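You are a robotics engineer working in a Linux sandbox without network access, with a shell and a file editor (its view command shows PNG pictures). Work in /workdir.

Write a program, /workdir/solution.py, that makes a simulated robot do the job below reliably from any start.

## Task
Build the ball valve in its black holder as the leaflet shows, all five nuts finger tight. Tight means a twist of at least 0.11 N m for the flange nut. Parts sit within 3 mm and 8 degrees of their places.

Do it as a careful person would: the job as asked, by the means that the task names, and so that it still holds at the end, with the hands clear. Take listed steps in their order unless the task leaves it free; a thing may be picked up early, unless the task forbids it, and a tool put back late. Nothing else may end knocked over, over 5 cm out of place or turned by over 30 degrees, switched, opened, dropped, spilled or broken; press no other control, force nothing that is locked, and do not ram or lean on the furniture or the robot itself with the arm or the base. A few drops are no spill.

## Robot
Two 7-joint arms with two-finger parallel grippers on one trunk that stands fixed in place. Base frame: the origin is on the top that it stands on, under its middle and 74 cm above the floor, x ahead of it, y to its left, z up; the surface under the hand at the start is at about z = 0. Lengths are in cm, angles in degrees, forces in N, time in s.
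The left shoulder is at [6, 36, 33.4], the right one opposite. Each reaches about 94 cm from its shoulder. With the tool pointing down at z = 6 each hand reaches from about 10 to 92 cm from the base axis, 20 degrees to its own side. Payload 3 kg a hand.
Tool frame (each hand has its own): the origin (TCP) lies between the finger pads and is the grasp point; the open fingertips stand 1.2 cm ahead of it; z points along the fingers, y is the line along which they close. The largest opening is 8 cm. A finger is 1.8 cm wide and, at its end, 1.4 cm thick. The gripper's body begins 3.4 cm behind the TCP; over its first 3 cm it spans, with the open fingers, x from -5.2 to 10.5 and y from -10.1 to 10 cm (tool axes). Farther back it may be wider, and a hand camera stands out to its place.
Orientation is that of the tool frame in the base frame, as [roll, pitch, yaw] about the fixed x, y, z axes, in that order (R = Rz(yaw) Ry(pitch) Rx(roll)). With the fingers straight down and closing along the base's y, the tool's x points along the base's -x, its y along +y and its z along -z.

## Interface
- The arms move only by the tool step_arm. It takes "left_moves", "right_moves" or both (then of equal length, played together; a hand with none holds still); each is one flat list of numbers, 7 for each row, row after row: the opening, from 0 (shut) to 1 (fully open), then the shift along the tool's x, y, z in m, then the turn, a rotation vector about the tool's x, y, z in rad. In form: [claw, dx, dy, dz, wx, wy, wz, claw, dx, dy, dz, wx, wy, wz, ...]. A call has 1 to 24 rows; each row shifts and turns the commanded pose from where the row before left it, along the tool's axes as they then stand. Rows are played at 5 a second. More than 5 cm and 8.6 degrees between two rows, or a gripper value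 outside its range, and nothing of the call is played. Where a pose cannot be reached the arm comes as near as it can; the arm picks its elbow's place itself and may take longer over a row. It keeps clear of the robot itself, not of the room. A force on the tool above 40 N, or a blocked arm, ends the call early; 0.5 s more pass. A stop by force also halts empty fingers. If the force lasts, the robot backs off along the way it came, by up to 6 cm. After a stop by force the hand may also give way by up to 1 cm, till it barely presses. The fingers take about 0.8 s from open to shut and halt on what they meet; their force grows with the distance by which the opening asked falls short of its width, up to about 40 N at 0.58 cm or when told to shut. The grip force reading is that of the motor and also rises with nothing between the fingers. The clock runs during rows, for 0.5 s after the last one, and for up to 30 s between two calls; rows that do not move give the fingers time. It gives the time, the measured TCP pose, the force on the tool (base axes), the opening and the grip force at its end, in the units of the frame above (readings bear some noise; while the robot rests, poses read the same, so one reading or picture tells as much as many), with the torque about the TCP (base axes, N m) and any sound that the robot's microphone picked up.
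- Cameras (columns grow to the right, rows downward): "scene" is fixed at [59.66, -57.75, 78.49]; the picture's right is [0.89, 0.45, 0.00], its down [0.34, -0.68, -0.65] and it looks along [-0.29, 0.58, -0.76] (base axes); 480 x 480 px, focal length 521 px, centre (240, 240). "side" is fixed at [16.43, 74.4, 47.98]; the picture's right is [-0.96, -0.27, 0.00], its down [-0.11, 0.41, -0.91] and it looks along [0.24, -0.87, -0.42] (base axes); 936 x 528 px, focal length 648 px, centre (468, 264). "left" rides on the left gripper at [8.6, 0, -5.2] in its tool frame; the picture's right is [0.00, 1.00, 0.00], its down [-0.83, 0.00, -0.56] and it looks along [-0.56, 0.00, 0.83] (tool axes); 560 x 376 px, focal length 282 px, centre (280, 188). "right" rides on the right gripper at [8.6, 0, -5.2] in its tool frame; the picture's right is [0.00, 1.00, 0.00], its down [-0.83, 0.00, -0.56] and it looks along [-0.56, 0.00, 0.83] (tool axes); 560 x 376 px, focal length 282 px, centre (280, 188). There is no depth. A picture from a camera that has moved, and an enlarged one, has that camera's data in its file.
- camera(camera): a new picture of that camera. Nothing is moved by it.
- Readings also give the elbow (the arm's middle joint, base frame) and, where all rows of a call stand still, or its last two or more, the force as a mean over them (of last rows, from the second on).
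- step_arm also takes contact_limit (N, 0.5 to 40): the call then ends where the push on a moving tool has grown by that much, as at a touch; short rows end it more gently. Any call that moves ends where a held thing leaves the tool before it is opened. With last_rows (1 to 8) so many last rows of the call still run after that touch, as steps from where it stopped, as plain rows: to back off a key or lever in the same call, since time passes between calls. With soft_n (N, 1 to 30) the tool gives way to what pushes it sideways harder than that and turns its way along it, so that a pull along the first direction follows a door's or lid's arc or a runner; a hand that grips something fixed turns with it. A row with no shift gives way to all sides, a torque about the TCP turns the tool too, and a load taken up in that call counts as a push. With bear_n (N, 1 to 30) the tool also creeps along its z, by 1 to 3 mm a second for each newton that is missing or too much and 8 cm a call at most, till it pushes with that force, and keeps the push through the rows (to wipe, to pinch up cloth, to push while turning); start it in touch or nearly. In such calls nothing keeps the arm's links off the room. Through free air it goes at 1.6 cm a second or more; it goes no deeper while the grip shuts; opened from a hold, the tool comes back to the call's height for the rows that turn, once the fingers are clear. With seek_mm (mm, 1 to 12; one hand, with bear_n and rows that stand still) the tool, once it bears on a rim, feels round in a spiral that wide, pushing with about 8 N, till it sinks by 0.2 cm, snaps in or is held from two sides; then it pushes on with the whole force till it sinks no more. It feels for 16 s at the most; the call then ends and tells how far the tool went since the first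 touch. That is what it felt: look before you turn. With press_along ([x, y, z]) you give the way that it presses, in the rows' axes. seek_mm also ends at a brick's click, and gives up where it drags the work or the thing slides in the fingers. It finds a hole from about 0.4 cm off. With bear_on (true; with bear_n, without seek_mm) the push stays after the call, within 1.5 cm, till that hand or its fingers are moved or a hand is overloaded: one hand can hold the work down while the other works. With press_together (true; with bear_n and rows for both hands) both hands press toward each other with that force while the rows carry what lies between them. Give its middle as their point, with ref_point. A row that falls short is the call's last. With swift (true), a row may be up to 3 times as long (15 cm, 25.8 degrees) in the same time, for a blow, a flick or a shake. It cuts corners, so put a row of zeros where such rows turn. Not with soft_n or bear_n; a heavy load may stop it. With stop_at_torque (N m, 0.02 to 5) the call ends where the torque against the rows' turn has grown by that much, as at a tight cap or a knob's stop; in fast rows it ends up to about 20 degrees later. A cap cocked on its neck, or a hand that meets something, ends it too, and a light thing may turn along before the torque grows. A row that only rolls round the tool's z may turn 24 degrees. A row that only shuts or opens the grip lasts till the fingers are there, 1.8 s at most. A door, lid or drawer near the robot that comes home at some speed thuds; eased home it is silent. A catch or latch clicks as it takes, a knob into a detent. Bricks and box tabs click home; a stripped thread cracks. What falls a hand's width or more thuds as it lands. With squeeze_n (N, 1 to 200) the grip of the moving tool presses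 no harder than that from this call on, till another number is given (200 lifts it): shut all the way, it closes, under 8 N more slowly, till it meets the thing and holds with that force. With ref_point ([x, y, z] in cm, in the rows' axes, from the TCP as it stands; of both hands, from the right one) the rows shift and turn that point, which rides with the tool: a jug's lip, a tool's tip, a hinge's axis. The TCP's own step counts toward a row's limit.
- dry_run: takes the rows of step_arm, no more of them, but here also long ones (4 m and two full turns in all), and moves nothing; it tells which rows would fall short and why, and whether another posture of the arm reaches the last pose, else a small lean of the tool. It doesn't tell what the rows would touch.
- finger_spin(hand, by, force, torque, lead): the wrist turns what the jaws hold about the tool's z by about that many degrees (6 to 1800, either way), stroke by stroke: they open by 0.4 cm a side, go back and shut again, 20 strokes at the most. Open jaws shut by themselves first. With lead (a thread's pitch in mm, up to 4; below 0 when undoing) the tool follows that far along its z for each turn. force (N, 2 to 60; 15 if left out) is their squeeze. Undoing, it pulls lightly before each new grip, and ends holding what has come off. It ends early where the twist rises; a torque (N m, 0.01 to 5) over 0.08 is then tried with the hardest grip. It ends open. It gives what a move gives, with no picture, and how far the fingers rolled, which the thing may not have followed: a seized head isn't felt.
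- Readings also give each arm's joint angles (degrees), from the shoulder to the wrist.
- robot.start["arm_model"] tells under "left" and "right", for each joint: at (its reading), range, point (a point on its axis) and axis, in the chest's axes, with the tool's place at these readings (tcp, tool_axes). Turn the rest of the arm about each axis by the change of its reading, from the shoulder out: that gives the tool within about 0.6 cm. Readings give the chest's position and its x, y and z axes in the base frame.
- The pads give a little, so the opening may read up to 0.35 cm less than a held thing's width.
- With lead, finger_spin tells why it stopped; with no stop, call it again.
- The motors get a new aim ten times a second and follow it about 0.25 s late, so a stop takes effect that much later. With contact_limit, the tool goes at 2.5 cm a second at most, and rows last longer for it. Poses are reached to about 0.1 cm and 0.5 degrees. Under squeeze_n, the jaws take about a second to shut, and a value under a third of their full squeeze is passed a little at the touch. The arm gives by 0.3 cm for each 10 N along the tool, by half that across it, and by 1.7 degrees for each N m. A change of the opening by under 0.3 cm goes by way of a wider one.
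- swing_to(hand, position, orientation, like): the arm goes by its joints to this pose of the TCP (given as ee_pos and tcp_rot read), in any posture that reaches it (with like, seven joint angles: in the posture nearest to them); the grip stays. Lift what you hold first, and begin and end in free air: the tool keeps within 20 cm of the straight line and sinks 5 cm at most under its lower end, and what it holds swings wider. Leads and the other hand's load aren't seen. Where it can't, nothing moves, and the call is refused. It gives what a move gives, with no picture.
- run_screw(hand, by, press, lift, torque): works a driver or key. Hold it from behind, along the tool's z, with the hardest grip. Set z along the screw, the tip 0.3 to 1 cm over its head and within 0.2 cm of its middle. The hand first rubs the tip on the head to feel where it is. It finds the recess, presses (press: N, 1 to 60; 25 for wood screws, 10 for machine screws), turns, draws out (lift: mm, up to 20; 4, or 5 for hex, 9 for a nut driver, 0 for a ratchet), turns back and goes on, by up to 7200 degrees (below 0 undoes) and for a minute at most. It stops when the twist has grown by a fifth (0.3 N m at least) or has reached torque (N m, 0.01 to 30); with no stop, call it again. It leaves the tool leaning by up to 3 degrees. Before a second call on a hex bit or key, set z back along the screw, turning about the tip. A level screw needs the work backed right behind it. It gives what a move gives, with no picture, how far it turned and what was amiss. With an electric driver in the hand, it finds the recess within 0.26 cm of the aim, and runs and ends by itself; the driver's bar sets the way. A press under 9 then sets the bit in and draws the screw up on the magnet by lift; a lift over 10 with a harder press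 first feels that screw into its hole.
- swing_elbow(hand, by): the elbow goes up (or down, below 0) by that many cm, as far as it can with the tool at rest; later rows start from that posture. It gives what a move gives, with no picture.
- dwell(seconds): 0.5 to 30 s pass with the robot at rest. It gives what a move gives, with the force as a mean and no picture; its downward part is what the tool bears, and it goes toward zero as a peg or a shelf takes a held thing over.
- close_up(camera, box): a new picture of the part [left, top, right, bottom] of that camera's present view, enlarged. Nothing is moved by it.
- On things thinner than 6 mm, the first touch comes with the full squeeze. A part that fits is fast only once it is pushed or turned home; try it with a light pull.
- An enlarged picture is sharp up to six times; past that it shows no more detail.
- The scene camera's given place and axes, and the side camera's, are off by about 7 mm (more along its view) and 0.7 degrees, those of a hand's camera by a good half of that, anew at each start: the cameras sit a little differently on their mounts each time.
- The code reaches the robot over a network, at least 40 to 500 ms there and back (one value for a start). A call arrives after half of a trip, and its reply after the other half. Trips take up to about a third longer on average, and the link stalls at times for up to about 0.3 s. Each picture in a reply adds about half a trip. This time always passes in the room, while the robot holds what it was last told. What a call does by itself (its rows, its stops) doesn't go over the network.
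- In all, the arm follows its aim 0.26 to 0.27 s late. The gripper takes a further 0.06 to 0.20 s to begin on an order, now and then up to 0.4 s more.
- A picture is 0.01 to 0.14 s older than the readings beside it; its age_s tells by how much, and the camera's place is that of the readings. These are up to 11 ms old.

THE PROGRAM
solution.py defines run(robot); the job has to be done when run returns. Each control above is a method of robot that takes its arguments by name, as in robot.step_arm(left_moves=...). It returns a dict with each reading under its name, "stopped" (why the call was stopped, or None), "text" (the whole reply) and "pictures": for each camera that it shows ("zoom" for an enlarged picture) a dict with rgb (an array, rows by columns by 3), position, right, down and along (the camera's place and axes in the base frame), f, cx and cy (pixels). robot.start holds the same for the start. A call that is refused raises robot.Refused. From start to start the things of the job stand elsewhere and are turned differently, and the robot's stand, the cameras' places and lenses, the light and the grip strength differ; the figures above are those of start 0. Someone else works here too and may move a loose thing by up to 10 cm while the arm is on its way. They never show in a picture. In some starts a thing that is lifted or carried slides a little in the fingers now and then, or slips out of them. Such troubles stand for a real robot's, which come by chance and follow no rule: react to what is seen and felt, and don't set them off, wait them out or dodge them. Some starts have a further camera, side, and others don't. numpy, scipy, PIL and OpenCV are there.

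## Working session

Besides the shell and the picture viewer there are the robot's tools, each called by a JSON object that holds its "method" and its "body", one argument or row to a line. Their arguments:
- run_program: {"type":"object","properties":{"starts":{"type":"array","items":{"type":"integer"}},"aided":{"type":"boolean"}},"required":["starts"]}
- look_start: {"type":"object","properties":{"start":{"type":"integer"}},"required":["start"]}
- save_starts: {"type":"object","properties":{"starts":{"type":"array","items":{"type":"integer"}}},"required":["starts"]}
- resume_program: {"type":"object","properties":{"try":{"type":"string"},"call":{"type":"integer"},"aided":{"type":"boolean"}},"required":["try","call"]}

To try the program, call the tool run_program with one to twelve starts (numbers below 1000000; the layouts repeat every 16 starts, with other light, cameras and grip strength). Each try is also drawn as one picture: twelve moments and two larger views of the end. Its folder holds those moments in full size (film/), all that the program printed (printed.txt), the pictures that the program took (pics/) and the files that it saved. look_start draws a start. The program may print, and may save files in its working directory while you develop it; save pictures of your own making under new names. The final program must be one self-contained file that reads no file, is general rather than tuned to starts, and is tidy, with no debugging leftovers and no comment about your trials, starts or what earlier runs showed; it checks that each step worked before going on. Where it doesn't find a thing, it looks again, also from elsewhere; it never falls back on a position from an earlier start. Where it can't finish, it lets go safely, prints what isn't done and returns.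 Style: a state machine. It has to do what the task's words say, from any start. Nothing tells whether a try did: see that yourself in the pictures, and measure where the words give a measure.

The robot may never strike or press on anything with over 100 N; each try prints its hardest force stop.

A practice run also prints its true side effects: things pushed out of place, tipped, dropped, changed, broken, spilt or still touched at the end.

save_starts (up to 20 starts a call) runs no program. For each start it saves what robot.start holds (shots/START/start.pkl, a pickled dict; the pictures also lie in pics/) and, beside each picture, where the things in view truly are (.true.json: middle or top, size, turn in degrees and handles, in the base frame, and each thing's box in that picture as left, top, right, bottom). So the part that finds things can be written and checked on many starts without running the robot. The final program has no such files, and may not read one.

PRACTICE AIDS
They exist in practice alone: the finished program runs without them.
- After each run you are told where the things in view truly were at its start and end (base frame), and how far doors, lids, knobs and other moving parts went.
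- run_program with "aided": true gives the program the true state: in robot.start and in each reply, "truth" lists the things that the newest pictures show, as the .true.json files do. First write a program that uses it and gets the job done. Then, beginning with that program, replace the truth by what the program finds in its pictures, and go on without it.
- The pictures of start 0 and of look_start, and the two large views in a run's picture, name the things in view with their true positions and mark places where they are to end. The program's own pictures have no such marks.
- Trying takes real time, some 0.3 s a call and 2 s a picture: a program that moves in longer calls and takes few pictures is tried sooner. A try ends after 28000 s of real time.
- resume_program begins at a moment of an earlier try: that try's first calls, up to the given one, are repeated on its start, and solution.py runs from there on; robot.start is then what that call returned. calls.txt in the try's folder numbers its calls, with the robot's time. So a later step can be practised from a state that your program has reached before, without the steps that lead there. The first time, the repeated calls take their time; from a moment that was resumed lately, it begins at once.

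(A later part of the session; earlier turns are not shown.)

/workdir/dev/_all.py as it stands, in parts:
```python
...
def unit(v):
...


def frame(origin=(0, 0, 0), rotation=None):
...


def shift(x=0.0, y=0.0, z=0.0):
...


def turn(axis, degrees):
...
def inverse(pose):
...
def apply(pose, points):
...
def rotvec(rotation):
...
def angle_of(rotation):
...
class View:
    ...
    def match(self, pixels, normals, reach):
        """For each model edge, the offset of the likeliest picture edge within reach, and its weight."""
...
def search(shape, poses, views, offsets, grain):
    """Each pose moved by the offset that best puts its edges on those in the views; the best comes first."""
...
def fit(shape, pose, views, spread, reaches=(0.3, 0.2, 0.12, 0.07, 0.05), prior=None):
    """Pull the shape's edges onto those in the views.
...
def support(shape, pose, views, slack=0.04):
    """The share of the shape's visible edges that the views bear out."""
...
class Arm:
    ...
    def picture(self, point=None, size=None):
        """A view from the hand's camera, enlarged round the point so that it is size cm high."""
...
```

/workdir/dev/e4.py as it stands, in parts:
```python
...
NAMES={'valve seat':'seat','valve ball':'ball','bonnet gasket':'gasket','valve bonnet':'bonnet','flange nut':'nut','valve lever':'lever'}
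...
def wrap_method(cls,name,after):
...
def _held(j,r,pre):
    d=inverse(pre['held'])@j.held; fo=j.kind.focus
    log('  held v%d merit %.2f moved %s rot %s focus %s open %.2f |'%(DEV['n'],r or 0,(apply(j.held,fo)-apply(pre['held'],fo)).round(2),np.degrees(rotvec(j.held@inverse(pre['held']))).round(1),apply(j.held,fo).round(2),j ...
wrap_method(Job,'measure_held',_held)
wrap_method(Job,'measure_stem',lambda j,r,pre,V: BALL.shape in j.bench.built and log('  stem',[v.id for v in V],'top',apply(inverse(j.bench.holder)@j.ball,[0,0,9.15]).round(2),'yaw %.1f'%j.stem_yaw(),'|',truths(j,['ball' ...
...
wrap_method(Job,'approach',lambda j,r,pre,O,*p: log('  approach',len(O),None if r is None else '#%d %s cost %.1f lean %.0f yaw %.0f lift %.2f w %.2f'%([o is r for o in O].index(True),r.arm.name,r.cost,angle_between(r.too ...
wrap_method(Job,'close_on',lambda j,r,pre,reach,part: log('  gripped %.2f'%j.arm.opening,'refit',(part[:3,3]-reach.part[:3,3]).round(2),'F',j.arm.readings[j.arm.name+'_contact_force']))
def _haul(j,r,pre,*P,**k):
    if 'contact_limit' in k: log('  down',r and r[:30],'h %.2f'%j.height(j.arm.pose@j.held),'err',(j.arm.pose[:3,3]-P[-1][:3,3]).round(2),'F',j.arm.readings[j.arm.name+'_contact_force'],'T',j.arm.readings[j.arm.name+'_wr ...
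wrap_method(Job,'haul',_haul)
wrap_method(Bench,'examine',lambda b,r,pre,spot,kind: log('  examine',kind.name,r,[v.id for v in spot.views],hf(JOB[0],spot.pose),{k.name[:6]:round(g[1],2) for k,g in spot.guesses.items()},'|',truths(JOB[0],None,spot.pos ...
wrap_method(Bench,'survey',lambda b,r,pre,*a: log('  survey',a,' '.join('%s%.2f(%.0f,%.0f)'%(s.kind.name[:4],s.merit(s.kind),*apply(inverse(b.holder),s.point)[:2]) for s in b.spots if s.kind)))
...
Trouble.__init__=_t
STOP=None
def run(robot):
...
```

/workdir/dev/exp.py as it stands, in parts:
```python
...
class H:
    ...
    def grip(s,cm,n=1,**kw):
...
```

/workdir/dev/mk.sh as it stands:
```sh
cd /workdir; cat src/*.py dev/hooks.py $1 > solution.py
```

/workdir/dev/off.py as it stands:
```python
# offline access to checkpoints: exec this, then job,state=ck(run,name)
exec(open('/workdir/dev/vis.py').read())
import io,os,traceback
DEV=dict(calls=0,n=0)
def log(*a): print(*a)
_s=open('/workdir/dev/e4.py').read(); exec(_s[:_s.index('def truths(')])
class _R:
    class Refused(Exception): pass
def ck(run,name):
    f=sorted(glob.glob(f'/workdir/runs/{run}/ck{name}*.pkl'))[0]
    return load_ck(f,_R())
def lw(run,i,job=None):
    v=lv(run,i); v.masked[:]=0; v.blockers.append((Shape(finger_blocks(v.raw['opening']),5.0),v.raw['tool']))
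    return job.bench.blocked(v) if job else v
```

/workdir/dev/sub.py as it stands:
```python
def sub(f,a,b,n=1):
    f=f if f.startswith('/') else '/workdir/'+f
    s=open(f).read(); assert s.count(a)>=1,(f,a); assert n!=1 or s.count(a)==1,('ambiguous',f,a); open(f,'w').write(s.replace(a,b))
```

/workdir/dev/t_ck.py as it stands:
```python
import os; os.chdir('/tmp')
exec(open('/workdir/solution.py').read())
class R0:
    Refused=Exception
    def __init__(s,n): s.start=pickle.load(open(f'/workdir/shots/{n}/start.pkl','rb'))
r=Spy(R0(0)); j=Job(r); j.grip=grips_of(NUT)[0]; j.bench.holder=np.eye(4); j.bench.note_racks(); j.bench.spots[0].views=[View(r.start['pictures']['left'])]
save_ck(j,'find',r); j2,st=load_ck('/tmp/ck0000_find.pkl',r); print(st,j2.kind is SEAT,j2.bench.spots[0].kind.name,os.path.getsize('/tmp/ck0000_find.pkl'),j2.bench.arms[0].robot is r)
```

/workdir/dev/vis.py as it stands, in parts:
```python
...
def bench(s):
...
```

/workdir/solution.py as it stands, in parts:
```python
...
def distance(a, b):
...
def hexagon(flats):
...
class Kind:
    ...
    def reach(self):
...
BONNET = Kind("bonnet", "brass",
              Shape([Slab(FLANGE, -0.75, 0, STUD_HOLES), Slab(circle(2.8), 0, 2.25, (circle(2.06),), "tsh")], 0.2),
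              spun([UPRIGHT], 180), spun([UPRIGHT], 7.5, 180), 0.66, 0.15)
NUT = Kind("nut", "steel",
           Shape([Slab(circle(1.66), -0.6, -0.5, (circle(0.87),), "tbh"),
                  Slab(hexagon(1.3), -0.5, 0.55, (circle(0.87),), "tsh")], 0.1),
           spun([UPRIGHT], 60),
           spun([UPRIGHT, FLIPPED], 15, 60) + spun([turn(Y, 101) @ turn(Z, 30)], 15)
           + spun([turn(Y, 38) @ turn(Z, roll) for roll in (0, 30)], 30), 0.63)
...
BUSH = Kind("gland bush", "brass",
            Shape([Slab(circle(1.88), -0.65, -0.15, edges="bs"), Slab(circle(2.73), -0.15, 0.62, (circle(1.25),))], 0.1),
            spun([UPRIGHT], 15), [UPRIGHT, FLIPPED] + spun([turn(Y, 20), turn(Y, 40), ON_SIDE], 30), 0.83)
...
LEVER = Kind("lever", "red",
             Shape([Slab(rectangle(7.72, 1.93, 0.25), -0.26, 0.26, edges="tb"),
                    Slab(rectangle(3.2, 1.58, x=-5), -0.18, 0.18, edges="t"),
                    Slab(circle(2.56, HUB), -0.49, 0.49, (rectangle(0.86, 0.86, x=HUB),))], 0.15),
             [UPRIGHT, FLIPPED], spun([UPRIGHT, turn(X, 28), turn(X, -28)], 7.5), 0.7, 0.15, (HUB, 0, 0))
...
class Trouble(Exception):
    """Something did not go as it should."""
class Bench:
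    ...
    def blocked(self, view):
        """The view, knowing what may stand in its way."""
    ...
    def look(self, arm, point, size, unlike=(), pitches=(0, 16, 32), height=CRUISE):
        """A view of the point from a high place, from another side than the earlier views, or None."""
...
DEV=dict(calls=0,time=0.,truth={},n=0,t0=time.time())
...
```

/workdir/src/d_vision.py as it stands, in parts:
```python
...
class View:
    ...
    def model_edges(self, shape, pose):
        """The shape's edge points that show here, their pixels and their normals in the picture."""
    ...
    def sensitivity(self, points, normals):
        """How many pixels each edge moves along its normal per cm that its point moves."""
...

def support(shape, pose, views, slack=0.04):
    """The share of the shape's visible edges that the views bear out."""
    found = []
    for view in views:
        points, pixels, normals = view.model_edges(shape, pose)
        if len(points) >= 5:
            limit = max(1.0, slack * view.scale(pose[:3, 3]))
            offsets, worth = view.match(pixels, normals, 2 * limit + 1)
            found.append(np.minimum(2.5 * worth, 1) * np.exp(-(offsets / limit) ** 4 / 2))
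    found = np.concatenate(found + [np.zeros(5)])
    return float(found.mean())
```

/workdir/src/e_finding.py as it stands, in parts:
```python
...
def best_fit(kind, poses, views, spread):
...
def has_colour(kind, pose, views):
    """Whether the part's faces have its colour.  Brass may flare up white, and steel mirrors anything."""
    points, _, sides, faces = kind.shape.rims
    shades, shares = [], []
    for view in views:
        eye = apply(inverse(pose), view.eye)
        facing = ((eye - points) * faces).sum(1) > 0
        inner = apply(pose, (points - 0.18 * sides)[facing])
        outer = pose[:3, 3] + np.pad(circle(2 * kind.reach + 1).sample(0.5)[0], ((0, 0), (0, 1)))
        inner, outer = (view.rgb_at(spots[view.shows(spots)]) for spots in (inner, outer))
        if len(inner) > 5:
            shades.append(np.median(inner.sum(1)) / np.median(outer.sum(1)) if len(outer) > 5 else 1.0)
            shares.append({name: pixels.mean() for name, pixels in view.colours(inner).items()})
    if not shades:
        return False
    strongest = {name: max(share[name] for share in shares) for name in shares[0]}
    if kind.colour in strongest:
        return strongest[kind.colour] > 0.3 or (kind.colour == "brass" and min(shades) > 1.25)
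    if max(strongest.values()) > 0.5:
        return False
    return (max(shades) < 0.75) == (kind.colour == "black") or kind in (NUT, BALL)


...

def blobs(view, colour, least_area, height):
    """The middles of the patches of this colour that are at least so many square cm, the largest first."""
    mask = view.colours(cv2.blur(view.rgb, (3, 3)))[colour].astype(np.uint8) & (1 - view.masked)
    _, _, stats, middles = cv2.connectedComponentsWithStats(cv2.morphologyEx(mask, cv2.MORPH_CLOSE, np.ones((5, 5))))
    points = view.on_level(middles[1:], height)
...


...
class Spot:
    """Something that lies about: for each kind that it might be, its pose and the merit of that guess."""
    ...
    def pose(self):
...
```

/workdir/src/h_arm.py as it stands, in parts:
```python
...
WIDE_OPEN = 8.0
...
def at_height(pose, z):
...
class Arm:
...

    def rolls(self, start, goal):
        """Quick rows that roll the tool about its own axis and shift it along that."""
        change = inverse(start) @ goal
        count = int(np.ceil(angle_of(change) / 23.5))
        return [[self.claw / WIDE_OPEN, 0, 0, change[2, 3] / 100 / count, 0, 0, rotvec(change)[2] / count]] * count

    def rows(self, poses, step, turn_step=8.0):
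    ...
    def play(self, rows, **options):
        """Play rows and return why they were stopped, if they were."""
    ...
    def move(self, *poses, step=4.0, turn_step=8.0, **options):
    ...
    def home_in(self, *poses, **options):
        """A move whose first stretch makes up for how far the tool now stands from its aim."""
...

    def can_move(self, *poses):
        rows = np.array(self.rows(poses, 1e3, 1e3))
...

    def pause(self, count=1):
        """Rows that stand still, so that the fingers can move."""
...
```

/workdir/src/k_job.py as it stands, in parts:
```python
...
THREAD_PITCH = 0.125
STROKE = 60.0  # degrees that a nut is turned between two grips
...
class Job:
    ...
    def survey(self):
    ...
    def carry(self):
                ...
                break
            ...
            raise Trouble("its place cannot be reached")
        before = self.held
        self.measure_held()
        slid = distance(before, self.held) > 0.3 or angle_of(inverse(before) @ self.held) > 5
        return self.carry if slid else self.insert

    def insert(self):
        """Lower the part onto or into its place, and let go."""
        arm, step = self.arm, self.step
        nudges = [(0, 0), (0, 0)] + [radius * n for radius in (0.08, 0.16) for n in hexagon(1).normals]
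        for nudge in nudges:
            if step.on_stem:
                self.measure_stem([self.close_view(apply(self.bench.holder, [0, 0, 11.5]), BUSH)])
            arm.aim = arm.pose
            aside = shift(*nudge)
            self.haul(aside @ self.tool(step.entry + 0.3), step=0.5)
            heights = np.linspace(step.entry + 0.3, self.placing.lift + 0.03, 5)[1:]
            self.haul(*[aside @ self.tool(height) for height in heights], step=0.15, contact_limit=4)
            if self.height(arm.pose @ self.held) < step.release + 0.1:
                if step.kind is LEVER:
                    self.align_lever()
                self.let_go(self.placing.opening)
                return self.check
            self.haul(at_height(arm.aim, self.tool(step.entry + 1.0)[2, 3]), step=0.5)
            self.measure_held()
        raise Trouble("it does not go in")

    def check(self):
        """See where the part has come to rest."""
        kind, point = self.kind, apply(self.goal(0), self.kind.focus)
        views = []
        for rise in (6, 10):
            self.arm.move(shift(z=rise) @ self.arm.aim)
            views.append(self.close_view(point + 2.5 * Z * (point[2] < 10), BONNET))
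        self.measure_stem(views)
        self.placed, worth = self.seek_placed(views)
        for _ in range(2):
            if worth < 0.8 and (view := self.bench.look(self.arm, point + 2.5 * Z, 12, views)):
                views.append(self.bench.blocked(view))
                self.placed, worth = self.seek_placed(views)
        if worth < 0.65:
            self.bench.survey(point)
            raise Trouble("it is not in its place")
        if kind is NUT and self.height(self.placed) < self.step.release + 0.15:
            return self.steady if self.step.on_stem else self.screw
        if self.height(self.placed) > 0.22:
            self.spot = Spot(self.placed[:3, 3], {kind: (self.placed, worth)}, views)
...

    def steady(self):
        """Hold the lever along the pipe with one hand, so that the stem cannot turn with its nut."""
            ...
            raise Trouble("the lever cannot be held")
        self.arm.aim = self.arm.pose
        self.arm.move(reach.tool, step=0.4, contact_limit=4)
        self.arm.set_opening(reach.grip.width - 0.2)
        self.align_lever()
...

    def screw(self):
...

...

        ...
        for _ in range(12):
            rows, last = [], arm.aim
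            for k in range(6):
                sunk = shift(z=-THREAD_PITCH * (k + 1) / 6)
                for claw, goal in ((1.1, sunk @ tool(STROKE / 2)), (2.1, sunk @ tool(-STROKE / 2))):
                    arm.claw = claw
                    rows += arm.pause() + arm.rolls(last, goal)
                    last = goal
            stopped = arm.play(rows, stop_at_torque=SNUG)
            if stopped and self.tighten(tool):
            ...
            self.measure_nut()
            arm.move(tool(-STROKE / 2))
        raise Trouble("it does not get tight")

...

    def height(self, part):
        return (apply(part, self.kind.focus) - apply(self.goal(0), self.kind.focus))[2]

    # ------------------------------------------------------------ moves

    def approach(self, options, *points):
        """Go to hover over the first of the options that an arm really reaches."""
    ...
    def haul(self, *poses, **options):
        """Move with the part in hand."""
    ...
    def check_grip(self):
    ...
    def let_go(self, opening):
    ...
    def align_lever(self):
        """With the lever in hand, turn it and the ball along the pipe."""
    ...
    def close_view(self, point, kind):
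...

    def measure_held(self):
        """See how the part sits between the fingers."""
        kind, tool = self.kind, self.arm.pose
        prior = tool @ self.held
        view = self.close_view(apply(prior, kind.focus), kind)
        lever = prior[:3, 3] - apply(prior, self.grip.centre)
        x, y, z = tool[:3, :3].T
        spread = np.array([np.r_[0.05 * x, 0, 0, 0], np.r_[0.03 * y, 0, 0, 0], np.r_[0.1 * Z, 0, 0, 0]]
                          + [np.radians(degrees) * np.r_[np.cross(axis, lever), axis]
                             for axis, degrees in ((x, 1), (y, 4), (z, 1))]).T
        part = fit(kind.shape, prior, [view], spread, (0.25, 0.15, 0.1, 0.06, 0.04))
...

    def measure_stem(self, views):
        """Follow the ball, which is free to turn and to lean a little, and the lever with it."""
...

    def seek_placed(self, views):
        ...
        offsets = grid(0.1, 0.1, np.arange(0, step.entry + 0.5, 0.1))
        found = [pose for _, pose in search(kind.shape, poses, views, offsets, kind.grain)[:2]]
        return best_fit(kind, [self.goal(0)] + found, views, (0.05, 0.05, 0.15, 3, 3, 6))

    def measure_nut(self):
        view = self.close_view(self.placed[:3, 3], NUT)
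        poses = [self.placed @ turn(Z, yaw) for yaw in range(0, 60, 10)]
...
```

View /workdir/v/a.png

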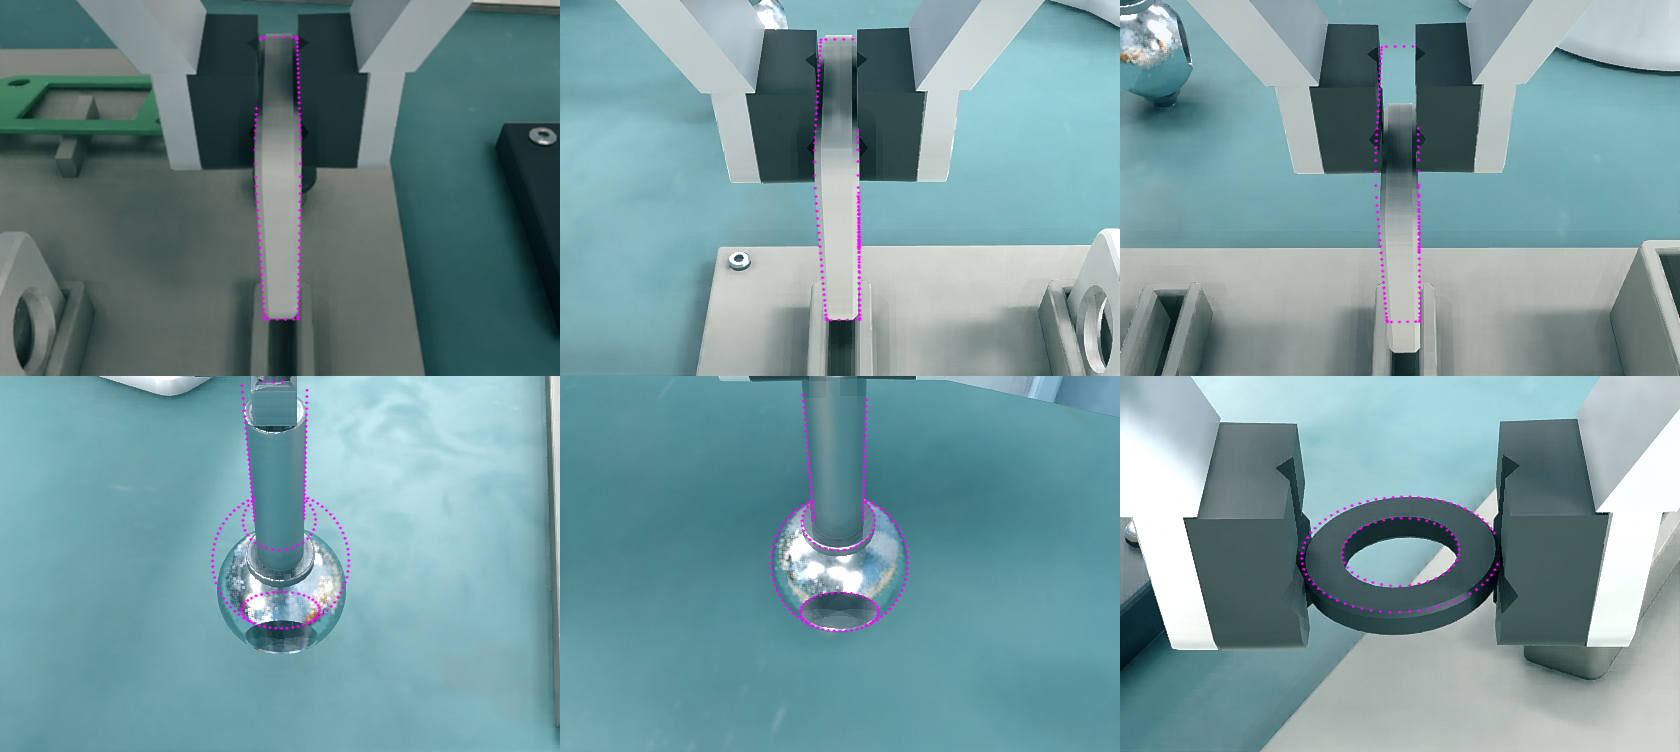

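```bash
cd /workdir; export PYTHONPATH=dev OMP_NUM_THREADS=1; python3 - <<'E'
from sub import sub
s=open('src/k_job.py').read()
a=s.index('    def measure_held(self):'); b=s.index('    def measure_stem(self')
s=s[:a]+'''    def measure_held(self):
        """See whether the part has slid or tipped between the fingers; follow it and say so if it has."""
        kind, tool = self.kind, self.arm.pose
        before = tool @ self.held
        view = self.arm.picture(apply(before, kind.focus) - 0.4 * Z, min(2 * kind.reach + 3, 12))
        after = slid(kind, before, apply(before, self.grip.centre), tool[:3, 1], view)
        self.held = inverse(tool) @ after
        return after is not before

'''+s[b:]
open('src/k_job.py','w').write(s)
sub('src/e_finding.py','''def blobs(view,''','''def slid(kind, pose, pinched, axis, view):
    """The pose of a part that is pinched at a point along an axis, once it has plainly sunk or tipped there."""
    downward = unit(np.cross(axis, np.cross(axis, Z)))

    def refined(start, freedom):
        tipping = np.r_[np.cross(axis, start[:3, 3] - pinched), axis]
        spread = np.array([np.r_[0.005 * X, 0, 0, 0], np.r_[0.005 * Y, 0, 0, 0], np.r_[0.02 * axis, 0, 0, 0],
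                           np.r_[freedom * downward, 0, 0, 0], 0.3 * freedom * tipping]).T
        found = fit(kind.shape, start, [view], spread, (0.15, 0.1, 0.06, 0.04))
        return support(kind.shape, found, [view]), found

    tipped = [frame(pinched) @ turn(axis, degrees) @ frame(-pinched) @ pose for degrees in range(-45, 46, 3)]
    sunk = np.outer(np.arange(-0.5, 2.0, 0.05), downward)
    starts = [search(kind.shape, poses, [view], sunk, kind.grain)[0][1] for poses in ([pose], tipped)]
    worths, poses = zip(refined(pose, 0.01), *(refined(start, 0.05) for start in starts))
    best = np.argmax(np.array(worths) - [0, 0.1, 0.2])
    changed = np.linalg.norm(apply(poses[best], kind.focus) - apply(pose, kind.focus)) > 0.15
    return poses[best] if best and (changed or angle_of(inverse(pose) @ poses[best]) > 3) else pose


def blobs(view,''')
E
cat > dev/t2.py <<'E'
exec(open('/workdir/dev/off.py').read())
import re
for run in ('015_start0','015_start4','015_start8'):
    L=open(f'runs/{run}/log.txt').read().split('\n')
    for k,l in enumerate(L):
        if 'gripped' in l and 'held v' in L[k+1]:
            m=re.match(r'\[(\d+) .*held v(\d+) .*moved \[(.*?)\] rot \[(.*?)\]',L[k+1]); job,_=ck(run,'%04d'%int(m[1])); kind=job.kind
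            mv=np.array(m[3].split(),float); ro=np.radians(np.array(m[4].split(),float))
            R=frame(rotation=Rotation.from_rotvec(-ro).as_matrix()); f=apply(job.held,kind.focus); held=frame(f-mv)@R@frame(-f)@job.held
            for i in (int(m[2]),int(m[2])+1):
                v=lw(run,i); tool=v.raw['tool']; before=tool@held
                if abs(v.raw['opening']-job.arm.opening)>.1: continue
                t=time.time(); after=slid(kind,before,apply(before,job.grip.centre),tool[:3,1],v)
                print(run[-1],i,kind.name,'same' if after is before else (apply(inverse(tool)@after,kind.focus)-apply(held,kind.focus),np.degrees(rotvec(inverse(tool)@after@inverse(held)))),'%.2f %.2f'%(support(kind.shape,before,[v]),support(kind.shape,after,[v])),'%.1fs'%(time.time()-t))
E
python3 dev/t2.py
```

```text
Traceback (most recent call last):
  File "/workdir/dev/t2.py", line 1, in <module>
    exec(open('/workdir/dev/off.py').read())
    ~~~~^^^^^^^^^^^^^^^^^^^^^^^^^^^^^^^^^^^^
  File "<string>", line 2, in <module>
  File "<string>", line 4, in <module>
  File "/workdir/dev/_all.py", line 10, in <module>
    import cv2
ModuleNotFoundError: No module named 'cv2'
```

```bash
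cd /workdir; export OMP_NUM_THREADS=1; python3 - <<'E'
from dev.sub import sub
sub('src/d_vision.py','''def support(shape, pose, views, slack=0.04):
    """The share of the shape's visible edges that the views bear out."""
    found = []
    for view in views:
        points, pixels, normals = view.model_edges(shape, pose)
        if len(points) >= 5:
            limit = max(1.0, slack * view.scale(pose[:3, 3]))
            offsets, worth = view.match(pixels, normals, 2 * limit + 1)
            found.append(np.minimum(2.5 * worth, 1) * np.exp(-(offsets / limit) ** 4 / 2))
    found = np.concatenate(found + [np.zeros(5)])
    return float(found.mean())
''','''def support(shape, pose, views, slack=0.04, along=None):
    """The share of the shape's visible edges that the views bear out.

    With along, each edge counts by how much a shift in that direction would move it.
    """
    borne, total = 0.0, 5.0 if along is None else 1.0
    for view in views:
        points, pixels, normals = view.model_edges(shape, pose)
        if len(points) >= 5:
            scale = view.scale(pose[:3, 3])
            limit = max(1.0, slack * scale)
            offsets, worth = view.match(pixels, normals, 2 * limit + 1)
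            counts = np.ones(len(points)) if along is None else (view.sensitivity(points, normals) @ along / scale) ** 2
            borne += counts @ (np.minimum(2.5 * worth, 1) * np.exp(-(offsets / limit) ** 4 / 2))
            total += counts.sum()
    return float(borne / total)
''')
s=open('src/e_finding.py').read()
a=s.index('def slid('); b=s.index('def blobs(view,')
s=s[:a]+'''def slid(kind, pose, pinched, axis, view):
    """The pose of a part that is pinched at a point along an axis: this one, unless it has plainly sunk or tipped."""
    downward = unit(np.cross(axis, np.cross(axis, Z)))

    def worth(candidate):
        return support(kind.shape, candidate, [view], 0.06, downward) + support(kind.shape, candidate, [view], 0.06)

    def refined(start, freedom):
        tipping = np.r_[np.cross(axis, start[:3, 3] - pinched), axis]
        spread = np.array([np.r_[0.005 * X, 0, 0, 0], np.r_[0.005 * Y, 0, 0, 0], np.r_[0.02 * axis, 0, 0, 0],
                           np.r_[freedom * downward, 0, 0, 0], 0.3 * freedom * tipping]).T
        return fit(kind.shape, start, [view], spread, (0.15, 0.1, 0.06, 0.04))

    sunk = np.outer(np.arange(-0.4, 2.0, 0.08), downward)
    tipped = [frame(pinched) @ turn(axis, degrees) @ frame(-pinched) @ pose for degrees in range(-45, 46, 3)]
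    poses = [refined(pose, 0.01), refined(max((frame(offset) @ pose for offset in sunk), key=worth), 0.03),
             refined(search(kind.shape, tipped, [view], sunk, kind.grain)[0][1], 0.05)]
    best = np.argmax([worth(each) - handicap for each, handicap in zip(poses, (0, 0.2, 0.4))])
    changed = np.linalg.norm(apply(poses[best], kind.focus) - apply(pose, kind.focus)) > 0.15
    return poses[best] if best and (changed or angle_of(inverse(pose) @ poses[best]) > 3) else pose


'''+s[b:]
open('src/e_finding.py','w').write(s)
sub('dev/t2.py',"'%.2f %.2f'%(support(kind.shape,before,[v]),support(kind.shape,after,[v]))","np.array([support(kind.shape,shift(z=-d)@before,[v],.06,Z) for d in np.arange(-.2,1.5,.1)]).round(1)")
E
python3 dev/t2.py | sed 's/0\././g' | awk 'NR%3==0 || NR>28'
```

```text
0 56 seat same [.1 .1 .7 .6 .  .4 .6 .  .  .  .1 .1 .  .1 .1 .4 .1] .4s
0 76 seat same [.1 .1 .7 .2 .2 .  .2 .  .  .  .1 .1 .2 .2 .1 .2 .4] .4s
0 113 seat same [.1 .1 .5 .5 .2 .5 .4 .  .1 .1 .  .  .1 .2 .3 .1 .5] .2s
4 38 seat same [.2 .4 .6 .4 .3 .3 .2 .1 .  .  .1 .1 .  .1 .4 .5 .2] .2s
4 64 seat same [.3 .6 .8 .2 .2 .3 .1 .2 .  .1 .1 .  .2 .3 .4 .4 .3] .2s
4 87 seat same [.3 .2 .5 .5 .3 .3 .2 .3 .  .2 .  .  .  .  .  .1 .2] .2s
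4 127 seat same [.1 .4 .8 .2 .1 .2 .4 .3 .1 .1 .1 .1 .  .  .1 .1 . ] .2s
8 36 seat same [.1 .7 .3 .4 .1 .1 .2 .1 .1 .1 .  .  .1 .1 .2 .1 .4] .2s
8 73 seat same [.1 .4 .6 .4 .4 .4 .1 .  .1 .1 .  .1 .2 .2 .2 .5 .4] .2s
8 87 seat same [.1 .4 .7 .4 .1 .4 .3 .  .1 .  .1 .  .  .1 .1 .  .2] .2s
8 88 seat same [.1 .4 .8 .4 .1 .2 .4 .3 .2 .1 .1 .2 .3 .3 .4 .1 .2] .2s
8 106 seat (array([ .014, -.033,  1.038]), array([ .   , -.018, -.   ])) [.1 .3 .3 .2 .1 .  .  .1 .  .1 .1 .1 .4 .6 .3 .  .1] .2s
8 107 seat (array([-.003, -.043,  1.118]), array([ .  , -.02,  .  ])) [.1 .6 .1 .1 .1 .1 .1 .6 .6 .1 .1 .1 .2 .8 .3 .1 .2] .2s
8 117 ball (array([ .051, -.022,  1.2  ]), array([.   , .352, .   ])) [.2 .2 .3 .3 .3 .3 .2 .3 .2 .4 .3 .3 .3 .6 .8 .7 .3] .5s
8 118 ball (array([.055, .002, 1.258]), array([.   , .545, .   ])) [.2 .3 .3 .4 .3 .2 .2 .3 .3 .3 .2 .2 .3 .4 .7 .7 .4] .5s
8 136 ball (array([-.007,  .01 , -.157]), array([ .  , -.06, -.  ])) [.8 .8 .4 .3 .2 .2 .1 .2 .2 .2 .2 .2 .2 .1 .1 .1 .2] .5s
8 137 ball same [.5 .8 .8 .5 .3 .3 .3 .2 .2 .2 .2 .2 .2 .3 .2 .2 .2] .5s
8 143 thrust washer same [.2 .7 .8 .2 .7 .5 .3 .3 .3 .1 .1 .1 .1 .2 .2 .2 .1] .2s
8 144 thrust washer same [.2 .7 .8 .2 .7 .4 .3 .3 .3 .2 .3 .2 .2 .3 .2 .2 .2] .2s
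```

```bash
cd /workdir; export OMP_NUM_THREADS=1; python3 - <<'E'
from dev.sub import sub
sub('src/e_finding.py','''    sunk = np.outer(np.arange(-0.4, 2.0, 0.08), downward)''','''    sunk = np.outer(np.arange(-0.1, 2.0, 0.08), downward)''')
sub('src/e_finding.py','''apply(pose, kind.focus)) > 0.15
    return poses[best] if best and (changed or angle_of(inverse(pose) @ poses[best]) > 3) else pose''','''apply(pose, kind.focus)) > 0.25
    return poses[best] if best and (changed or angle_of(inverse(pose) @ poses[best]) > 6) else pose''')
sub('src/e_finding.py','''            shades.append(np.median(inner.sum(1)) / np.median(outer.sum(1)) if len(outer) > 5 else 1.0)
''','''            around = np.median(outer.sum(1) if len(outer) > 5 else inner.sum(1))
            if kind.colour == "black":
                around = max(around, np.median(view.rgb[::8, ::8].sum(-1)))
            shades.append(np.median(inner.sum(1)) / around)
''')
f='src/k_job.py'
sub(f,'''        before = self.held
        self.measure_held()
        slid = distance(before, self.held) > 0.3 or angle_of(inverse(before) @ self.held) > 5
        return self.carry if slid else self.insert
''','''        return self.carry if self.measure_held() else self.insert
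''')
s=open(f).read()
a=s.index('    def insert(self):'); b=s.index('    def steady(self):')
s=s[:a]+'''    def insert(self):
        """Lower the part onto or into its place, and let go."""
        arm, step = self.arm, self.step
        nudges = [(0, 0), (0, 0)] + [radius * n for radius in (0.08, 0.16) for n in hexagon(1).normals]
        for attempt, nudge in enumerate(nudges):
            if step.on_stem:
                self.measure_stem([self.close_view(apply(self.bench.holder, [0, 0, 11.5]), BUSH)])
            heights = [step.entry + 0.65, step.entry + 0.35, *np.linspace(step.entry + 0.1, self.placing.lift + 0.03, 5)]
            way = [shift(*nudge) @ self.tool(height) for height in heights]
            arm.move(way[0], step=0.25, contact_limit=4) or arm.home_in(way[1], step=0.15, contact_limit=4) \\
                or arm.home_in(*way[2:], step=0.15, contact_limit=4)
            self.check_grip()
            if attempt == 1 and not self.grip.thin and not self.is_in():
                arm.feel_in()
            if self.is_in():
                self.peek()
                if step.kind is LEVER:
                    self.align_lever()
                self.let_go(self.placing.opening)
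                return self.check
            self.haul(at_height(arm.aim, self.tool(step.entry + 1.3)[2, 3]), step=0.5)
            if self.measure_held():
                return self.carry
        raise Trouble("it does not go in")

    def peek(self):
        held = self.held
        self.measure_held()
        self.held = held

    def check(self):
        """See where the part has come to rest; in doubt, look from other sides as well."""
        kind, point = self.kind, apply(self.goal(0), self.kind.focus)
        views, allowed = [], self.step.release + 0.15 if kind is NUT else 0.22
        for rise in (6, 10):
            self.arm.move(shift(z=rise) @ self.arm.aim)
            views.append(self.close_view(point + 2.5 * Z * (point[2] < 10), BONNET))
        while True:
            self.measure_stem(views)
            self.placed, worth = self.seek_placed(views)
            home = self.height(self.placed) < allowed
            if len(views) > 4 or home and worth > 0.8 or not (view := self.bench.look(self.arm, point + 2.5 * Z, 12, views)):
                break
            views.append(self.bench.blocked(view))
        if worth < 0.6:
            self.bench.survey(point)
            raise Trouble("it is not in its place")
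        if not home:
            self.spot = Spot(self.placed[:3, 3], {kind: (self.placed, worth)}, views)
            self.bench.spots.append(self.spot)
            self.setbacks += 1
            return self.pick
        if kind is NUT:
            return self.steady if self.step.on_stem else self.screw
        return self.tick_off

'''+s[b:]
open(f,'w').write(s)
sub(f,'''    def height(self, part):
        return (apply(part, self.kind.focus) - apply(self.goal(0), self.kind.focus))[2]
''','''    def height(self, part):
        return (apply(part, self.kind.focus) - apply(self.goal(0), self.kind.focus))[2]

    def is_in(self):
        return self.height(self.arm.pose @ self.held) < self.step.release + 0.15
''')
sub(f,'''        self.arm.aim = self.arm.pose
        self.arm.move(reach.tool, step=0.4, contact_limit=4)
''','''        self.arm.sink_to(reach.tool)
''')
sub(f,'''        arm.aim = arm.pose
        arm.move(shift(z=1) @ tool(-STROKE / 2))
        arm.move(tool(-STROKE / 2), step=0.3, contact_limit=5)
''','''        arm.sink_to(tool(-STROKE / 2))
''')
sub(f,'''            arm.move(tool(-STROKE / 2))
''','''            arm.move(shift(z=0.3) @ tool(-STROKE / 2))
            arm.home_in(tool(-STROKE / 2), step=0.15)
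''')
sub(f,'''            rows, last = [], arm.aim
            for k in range(6):
                sunk = shift(z=-THREAD_PITCH * (k + 1) / 6)
                for claw, goal in ((1.1, sunk @ tool(STROKE / 2)), (2.1, sunk @ tool(-STROKE / 2))):
                    arm.claw = claw
                    rows += arm.pause() + arm.rolls(last, goal)
                    last = goal
''','''            rows = []
            for claw, degrees, sink in ((1.1, STROKE, THREAD_PITCH * STROKE / 360), (2.1, -STROKE, 0)) * 6:
                arm.claw = claw
                rows += arm.pause() + arm.rolls(degrees, sink)
''')
sub(f,'''        arm.aim = arm.pose
        if not arm.move(shift(z=1.5) @ tool, step=1.5):
            arm.move(tool, step=0.2, contact_limit=4)
''','''        arm.sink_to(tool)
''')
sub(f,'''        found = [pose for _, pose in search(kind.shape, poses, views, offsets, kind.grain)[:2]]
        return best_fit(kind, [self.goal(0)] + found, views, (0.05, 0.05, 0.15, 3, 3, 6))
''','''        found = [pose for _, pose in search(kind.shape, poses, views, offsets, kind.grain)[:2]]
        home = best_fit(kind, poses, views, (0.05, 0.05, 0.04, 1, 1, 3))
        elsewhere = best_fit(kind, found, views, (0.05, 0.05, 0.15, 3, 3, 6))
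        return elsewhere if elsewhere[1] > home[1] + 0.08 else home
''')
f='src/h_arm.py'
sub(f,'''    def rolls(self, start, goal):
        """Quick rows that roll the tool about its own axis and shift it along that."""
        change = inverse(start) @ goal
        count = int(np.ceil(angle_of(change) / 23.5))
        return [[self.claw / WIDE_OPEN, 0, 0, change[2, 3] / 100 / count, 0, 0, rotvec(change)[2] / count]] * count
''','''    def rolls(self, degrees, sink):
        """Quick rows that roll the tool about its own axis and shift it along that."""
        count = int(np.ceil(abs(degrees) / 23.5))
        return [[self.claw / WIDE_OPEN, 0, 0, sink / 100 / count, 0, 0, np.radians(degrees) / count]] * count
''')
sub(f,'''    def can_move(self, *poses):''','''    def sink_to(self, pose):
        """Come straight down to the pose, ever more gently, unless something is in the way."""
        return self.move(shift(z=1.6) @ pose, step=1.5) or self.move(shift(z=0.45) @ pose, step=0.25, contact_limit=4) \\
            or self.home_in(pose, step=0.15, contact_limit=4)

    def feel_in(self):
        """Bear down lightly and feel round till what is held sinks in."""
        self.play(self.pause(2), bear_n=6, seek_mm=3, press_along=(-self.aim[2, :3]).tolist())
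        self.aim = self.pose

    def can_move(self, *poses):''')
f='dev/e4.py'
s=open(f).read()
a=s.index("    log('  held v%d"); b=s.index("wrap_method(Job,'measure_held'")
s=s[:a]+'''    log('  held v%d'%DEV['n'],'same' if not r else 'MOVED %s rot %s'%((apply(j.held,fo)-apply(pre['held'],fo)).round(2),np.degrees(rotvec(j.held@inverse(pre['held']))).round(1)),apply(j.held,fo).round(2),'open %.2f |'%j.arm.opening,*[apply(inverse(j.arm.pose),t['centre']).round(1) for t in DEV.get('now') or [] if NAMES.get(t['name'],t['name'])==j.kind.name and np.linalg.norm(t['centre']-j.arm.pose[:3,3])<7])
'''+s[b:]
a=s.index("def _haul("); b=s.index("wrap_method(Bench,'examine'")
s=s[:a]+'''def _isin(j,r,pre):
    P=j.arm.pose@j.held; h=j.height(P)
    log('  in' if r else '  NOT IN','h %.2f'%h,'off',(apply(P,j.kind.focus)-apply(j.goal(h),j.kind.focus))[:2].round(2),'F',j.arm.readings[j.arm.name+'_contact_force'],'T',j.arm.readings[j.arm.name+'_wrist_torque'])
wrap_method(Job,'is_in',_isin)
'''+s[b:]
s=s.replace("'refit',(part[:3,3]-reach.part[:3,3]).round(2),","'refit',(part[:3,3]-reach.part[:3,3]).round(2),'err',(inverse(shift(z=reach.lift)@part@inverse(reach.part)@reach.tool)@j.arm.pose)[:3,3].round(2),")
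s=s.replace("STOP=None","MAXSET=2; MAXREAL=2700\ndef STOP(job,state): return job.setbacks>=MAXSET or time.time()-DEV['t0']>MAXREAL")
open(f,'w').write(s)
E
sh dev/mk.sh dev/e4.py; python3 -c "import ast;ast.parse(open('solution.py').read())"; python3 dev/t_ck.py; rm -rf runs/015_start8/v[2-9]??.pkl runs/015_start8/ck0[6-9]* runs/015_start8/ck1*; du -sh runs
```

```text
find True seat 3659753 True
1.6G	runs
```

{"method": "run_program", "body": {
  "starts": [0,4,9],
  "aided": true
}}

```text
start 0: the program ran to its end; ended at 874 s after 387 calls; force stops 0; side effects: none; picture: runs/017_start0/film.png
truly, at the start (base frame, cm): valve seat middle [29.5, 17.5, 2.7], turned -90.0 degrees; valve seat middle [29.5, 24.0, 2.7], turned -90.0 degrees; valve ball middle [22.2, 5.1, 5.8], turned 38.0 degrees; thrust washer middle [37.0, 17.5, 1.8], turned -90.0 degrees; bonnet gasket middle [41.9, 25.3, 1.5], turned -91.0 degrees; valve bonnet middle [9.1, -20.8, 1.6], turned -77.0 degrees; packing ring middle [45.0, 2.1, 0.4], turned -151.0 degrees; gland bush middle [16.8, -23.5, 0.6], turned -166.0 degrees; valve lever middle [36.1, -20.2, 1.6], turned -101.0 degrees; steel washer middle [43.5, 17.5, 1.7], turned -90.0 degrees; flange nut middle [18.3, -0.9, 0.6], turned -80.0 degrees; flange nut middle [35.0, -9.3, 0.6], turned 123.0 degrees; flange nut middle [62.0, -22.3, 0.6], turned -164.0 degrees; flange nut middle [44.1, -5.6, 0.6], turned -36.0 degrees; flange nut middle [39.2, -35.1, 1.4], turned -19.0 degrees; leaflet middle [62.1, 5.6, 13.3], turned -96.0 degrees
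truly, at the end (base frame, cm): valve seat middle [29.5, 17.5, 2.7], turned -90.0 degrees; valve seat middle [36.0, 2.9, 4.0], turned -90.0 degrees; valve ball middle [22.2, 5.1, 5.8], turned 38.0 degrees; thrust washer middle [37.0, 17.5, 1.8], turned -90.0 degrees; bonnet gasket middle [41.9, 25.3, 1.5], turned -91.0 degrees; valve bonnet middle [9.1, -20.8, 1.6], turned -77.0 degrees; packing ring middle [45.0, 2.1, 0.4], turned -151.0 degrees; gland bush middle [16.8, -23.5, 0.6], turned -166.0 degrees; valve lever middle [36.1, -20.2, 1.6], turned -101.0 degrees; steel washer middle [43.5, 17.5, 1.7], turned -90.0 degrees; flange nut middle [18.3, -0.9, 0.6], turned -80.0 degrees; flange nut middle [35.0, -9.3, 0.6], turned 123.0 degrees; flange nut middle [62.0, -22.3, 0.6], turned -164.0 degrees; flange nut middle [44.1, -5.6, 0.6], turned -36.0 degrees; flange nut middle [39.2, -35.1, 1.4], turned -19.0 degrees; ball valve housing middle [36.0, 1.0, 5.0], turned -90.0 degrees
seat: no seat is to be seen
seat: no seat is to be seen
left: 14 sim 874 cpu 668

start 4: the program ran to its end; ended at 1818 s after 1029 calls; force stops 0; side effects: bv lever is still touched; picture: runs/017_start4/film.png
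truly, at the start (base frame, cm): valve seat middle [29.5, 22.5, 2.7], turned -90.0 degrees; valve seat middle [29.5, 29.0, 2.7], turned -90.0 degrees; valve ball middle [41.1, 41.5, 6.6], turned 108.0 degrees; thrust washer middle [37.0, 22.5, 1.8], turned -90.0 degrees; bonnet gasket middle [40.1, 33.0, 1.8], turned -95.0 degrees; valve bonnet middle [42.9, -30.8, 2.4], turned 116.0 degrees; packing ring middle [48.9, 4.8, 0.4], turned 179.0 degrees; gland bush middle [22.0, -36.7, 0.6], turned 74.0 degrees; valve lever middle [40.3, -17.0, 1.3], turned -87.0 degrees; steel washer middle [43.5, 22.5, 1.7], turned -90.0 degrees; flange nut middle [23.4, 2.6, 0.6], turned 48.0 degrees; flange nut middle [21.6, -5.5, 0.6], turned 35.0 degrees; flange nut middle [28.8, -20.5, 1.4], turned 44.0 degrees; flange nut middle [46.0, -9.3, 1.4], turned -167.0 degrees; flange nut middle [11.7, -17.9, 0.6], turned -72.0 degrees; leaflet middle [63.5, 12.3, 13.3], turned -87.0 degrees
truly, at the end (base frame, cm): valve seat middle [36.0, 8.0, 4.0], turned -90.0 degrees; valve seat middle [36.0, 4.1, 4.0], turned -90.0 degrees; valve ball middle [36.0, 5.9, 7.4], turned 82.0 degrees; thrust washer middle [36.0, 6.0, 6.1], turned -83.0 degrees; bonnet gasket middle [36.1, 6.0, 6.4], turned -90.0 degrees; valve bonnet middle [36.0, 6.0, 8.1], turned 89.0 degrees; packing ring middle [36.0, 5.9, 8.8], turned 179.0 degrees; gland bush middle [36.0, 5.9, 9.9], turned 44.0 degrees; valve lever middle [35.8, 0.9, 10.9], turned -92.0 degrees; steel washer middle [36.1, 5.8, 11.7], turned -113.0 degrees; flange nut middle [36.0, 5.8, 12.4], turned 50.0 degrees; flange nut middle [34.1, 2.5, 8.0], turned 100.0 degrees; flange nut middle [37.9, 9.5, 8.0], turned 159.0 degrees; flange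 nut middle [37.9, 2.5, 8.0], turned 43.0 degrees; ball valve housing middle [36.0, 6.0, 5.0], turned -90.0 degrees; leaflet middle [63.5, 12.3, 13.3], turned -87.0 degrees
left: 1 sim 1818 cpu 260

start 9: the program ran to its end; ended at 563 s after 302 calls; force stops 0; side effects: none; picture: runs/017_start9/film.png
truly, at the start (base frame, cm): valve seat middle [29.5, 22.5, 2.7], turned -90.0 degrees; valve seat middle [29.5, 29.0, 2.7], turned -90.0 degrees; valve ball middle [38.9, 41.8, 6.6], turned -168.0 degrees; thrust washer middle [37.0, 22.5, 1.8], turned -90.0 degrees; bonnet gasket middle [37.3, 32.2, 1.6], turned -85.0 degrees; valve bonnet middle [25.1, -4.9, 2.1], turned -94.0 degrees; packing ring middle [43.0, -40.9, 0.4], turned -114.0 degrees; gland bush middle [52.9, -18.7, 0.6], turned -26.0 degrees; valve lever middle [43.2, -22.1, 2.1], turned -93.0 degrees; steel washer middle [41.6, 22.8, 0.9], turned -92.0 degrees; flange nut middle [45.4, 6.1, 0.6], turned 90.0 degrees; flange nut middle [27.0, -40.2, 0.6], turned 67.0 degrees; flange nut middle [19.5, -17.0, 0.6], turned 15.0 degrees; flange nut middle [47.8, -2.5, 0.6], turned 116.0 degrees; flange nut middle [45.2, 2.3, 0.6], turned 155.0 degrees; leaflet middle [62.5, 6.8, 13.3], turned -88.0 degrees
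truly, at the end (base frame, cm): valve seat middle [36.0, 7.9, 4.0], turned -90.0 degrees; valve seat middle [36.1, 4.1, 4.0], turned -90.0 degrees; valve ball middle [36.1, 6.0, 7.4], turned 90.0 degrees; thrust washer middle [36.1, 6.0, 6.0], turned -123.0 degrees; bonnet gasket middle [53.1, -39.1, 0.1], turned 135.0 degrees; valve bonnet middle [25.1, -4.9, 2.1], turned -94.0 degrees; packing ring middle [43.0, -40.9, 0.4], turned -114.0 degrees; gland bush middle [52.9, -18.7, 0.6], turned -26.0 degrees; valve lever middle [43.2, -22.1, 2.1], turned -93.0 degrees; steel washer middle [41.6, 22.8, 0.9], turned -92.0 degrees; flange nut middle [45.4, 6.1, 0.6], turned 90.0 degrees; flange nut middle [27.0, -40.2, 0.6], turned 67.0 degrees; flange nut middle [19.5, -17.0, 0.6], turned 15.0 degrees; flange nut middle [47.8, -2.5, 0.6], turned 116.0 degrees; flange nut middle [45.2, 2.3, 0.6], turned 155.0 degrees
ball: the grip missed
gasket: the grip missed
left: 11 sim 563 cpu 354
```

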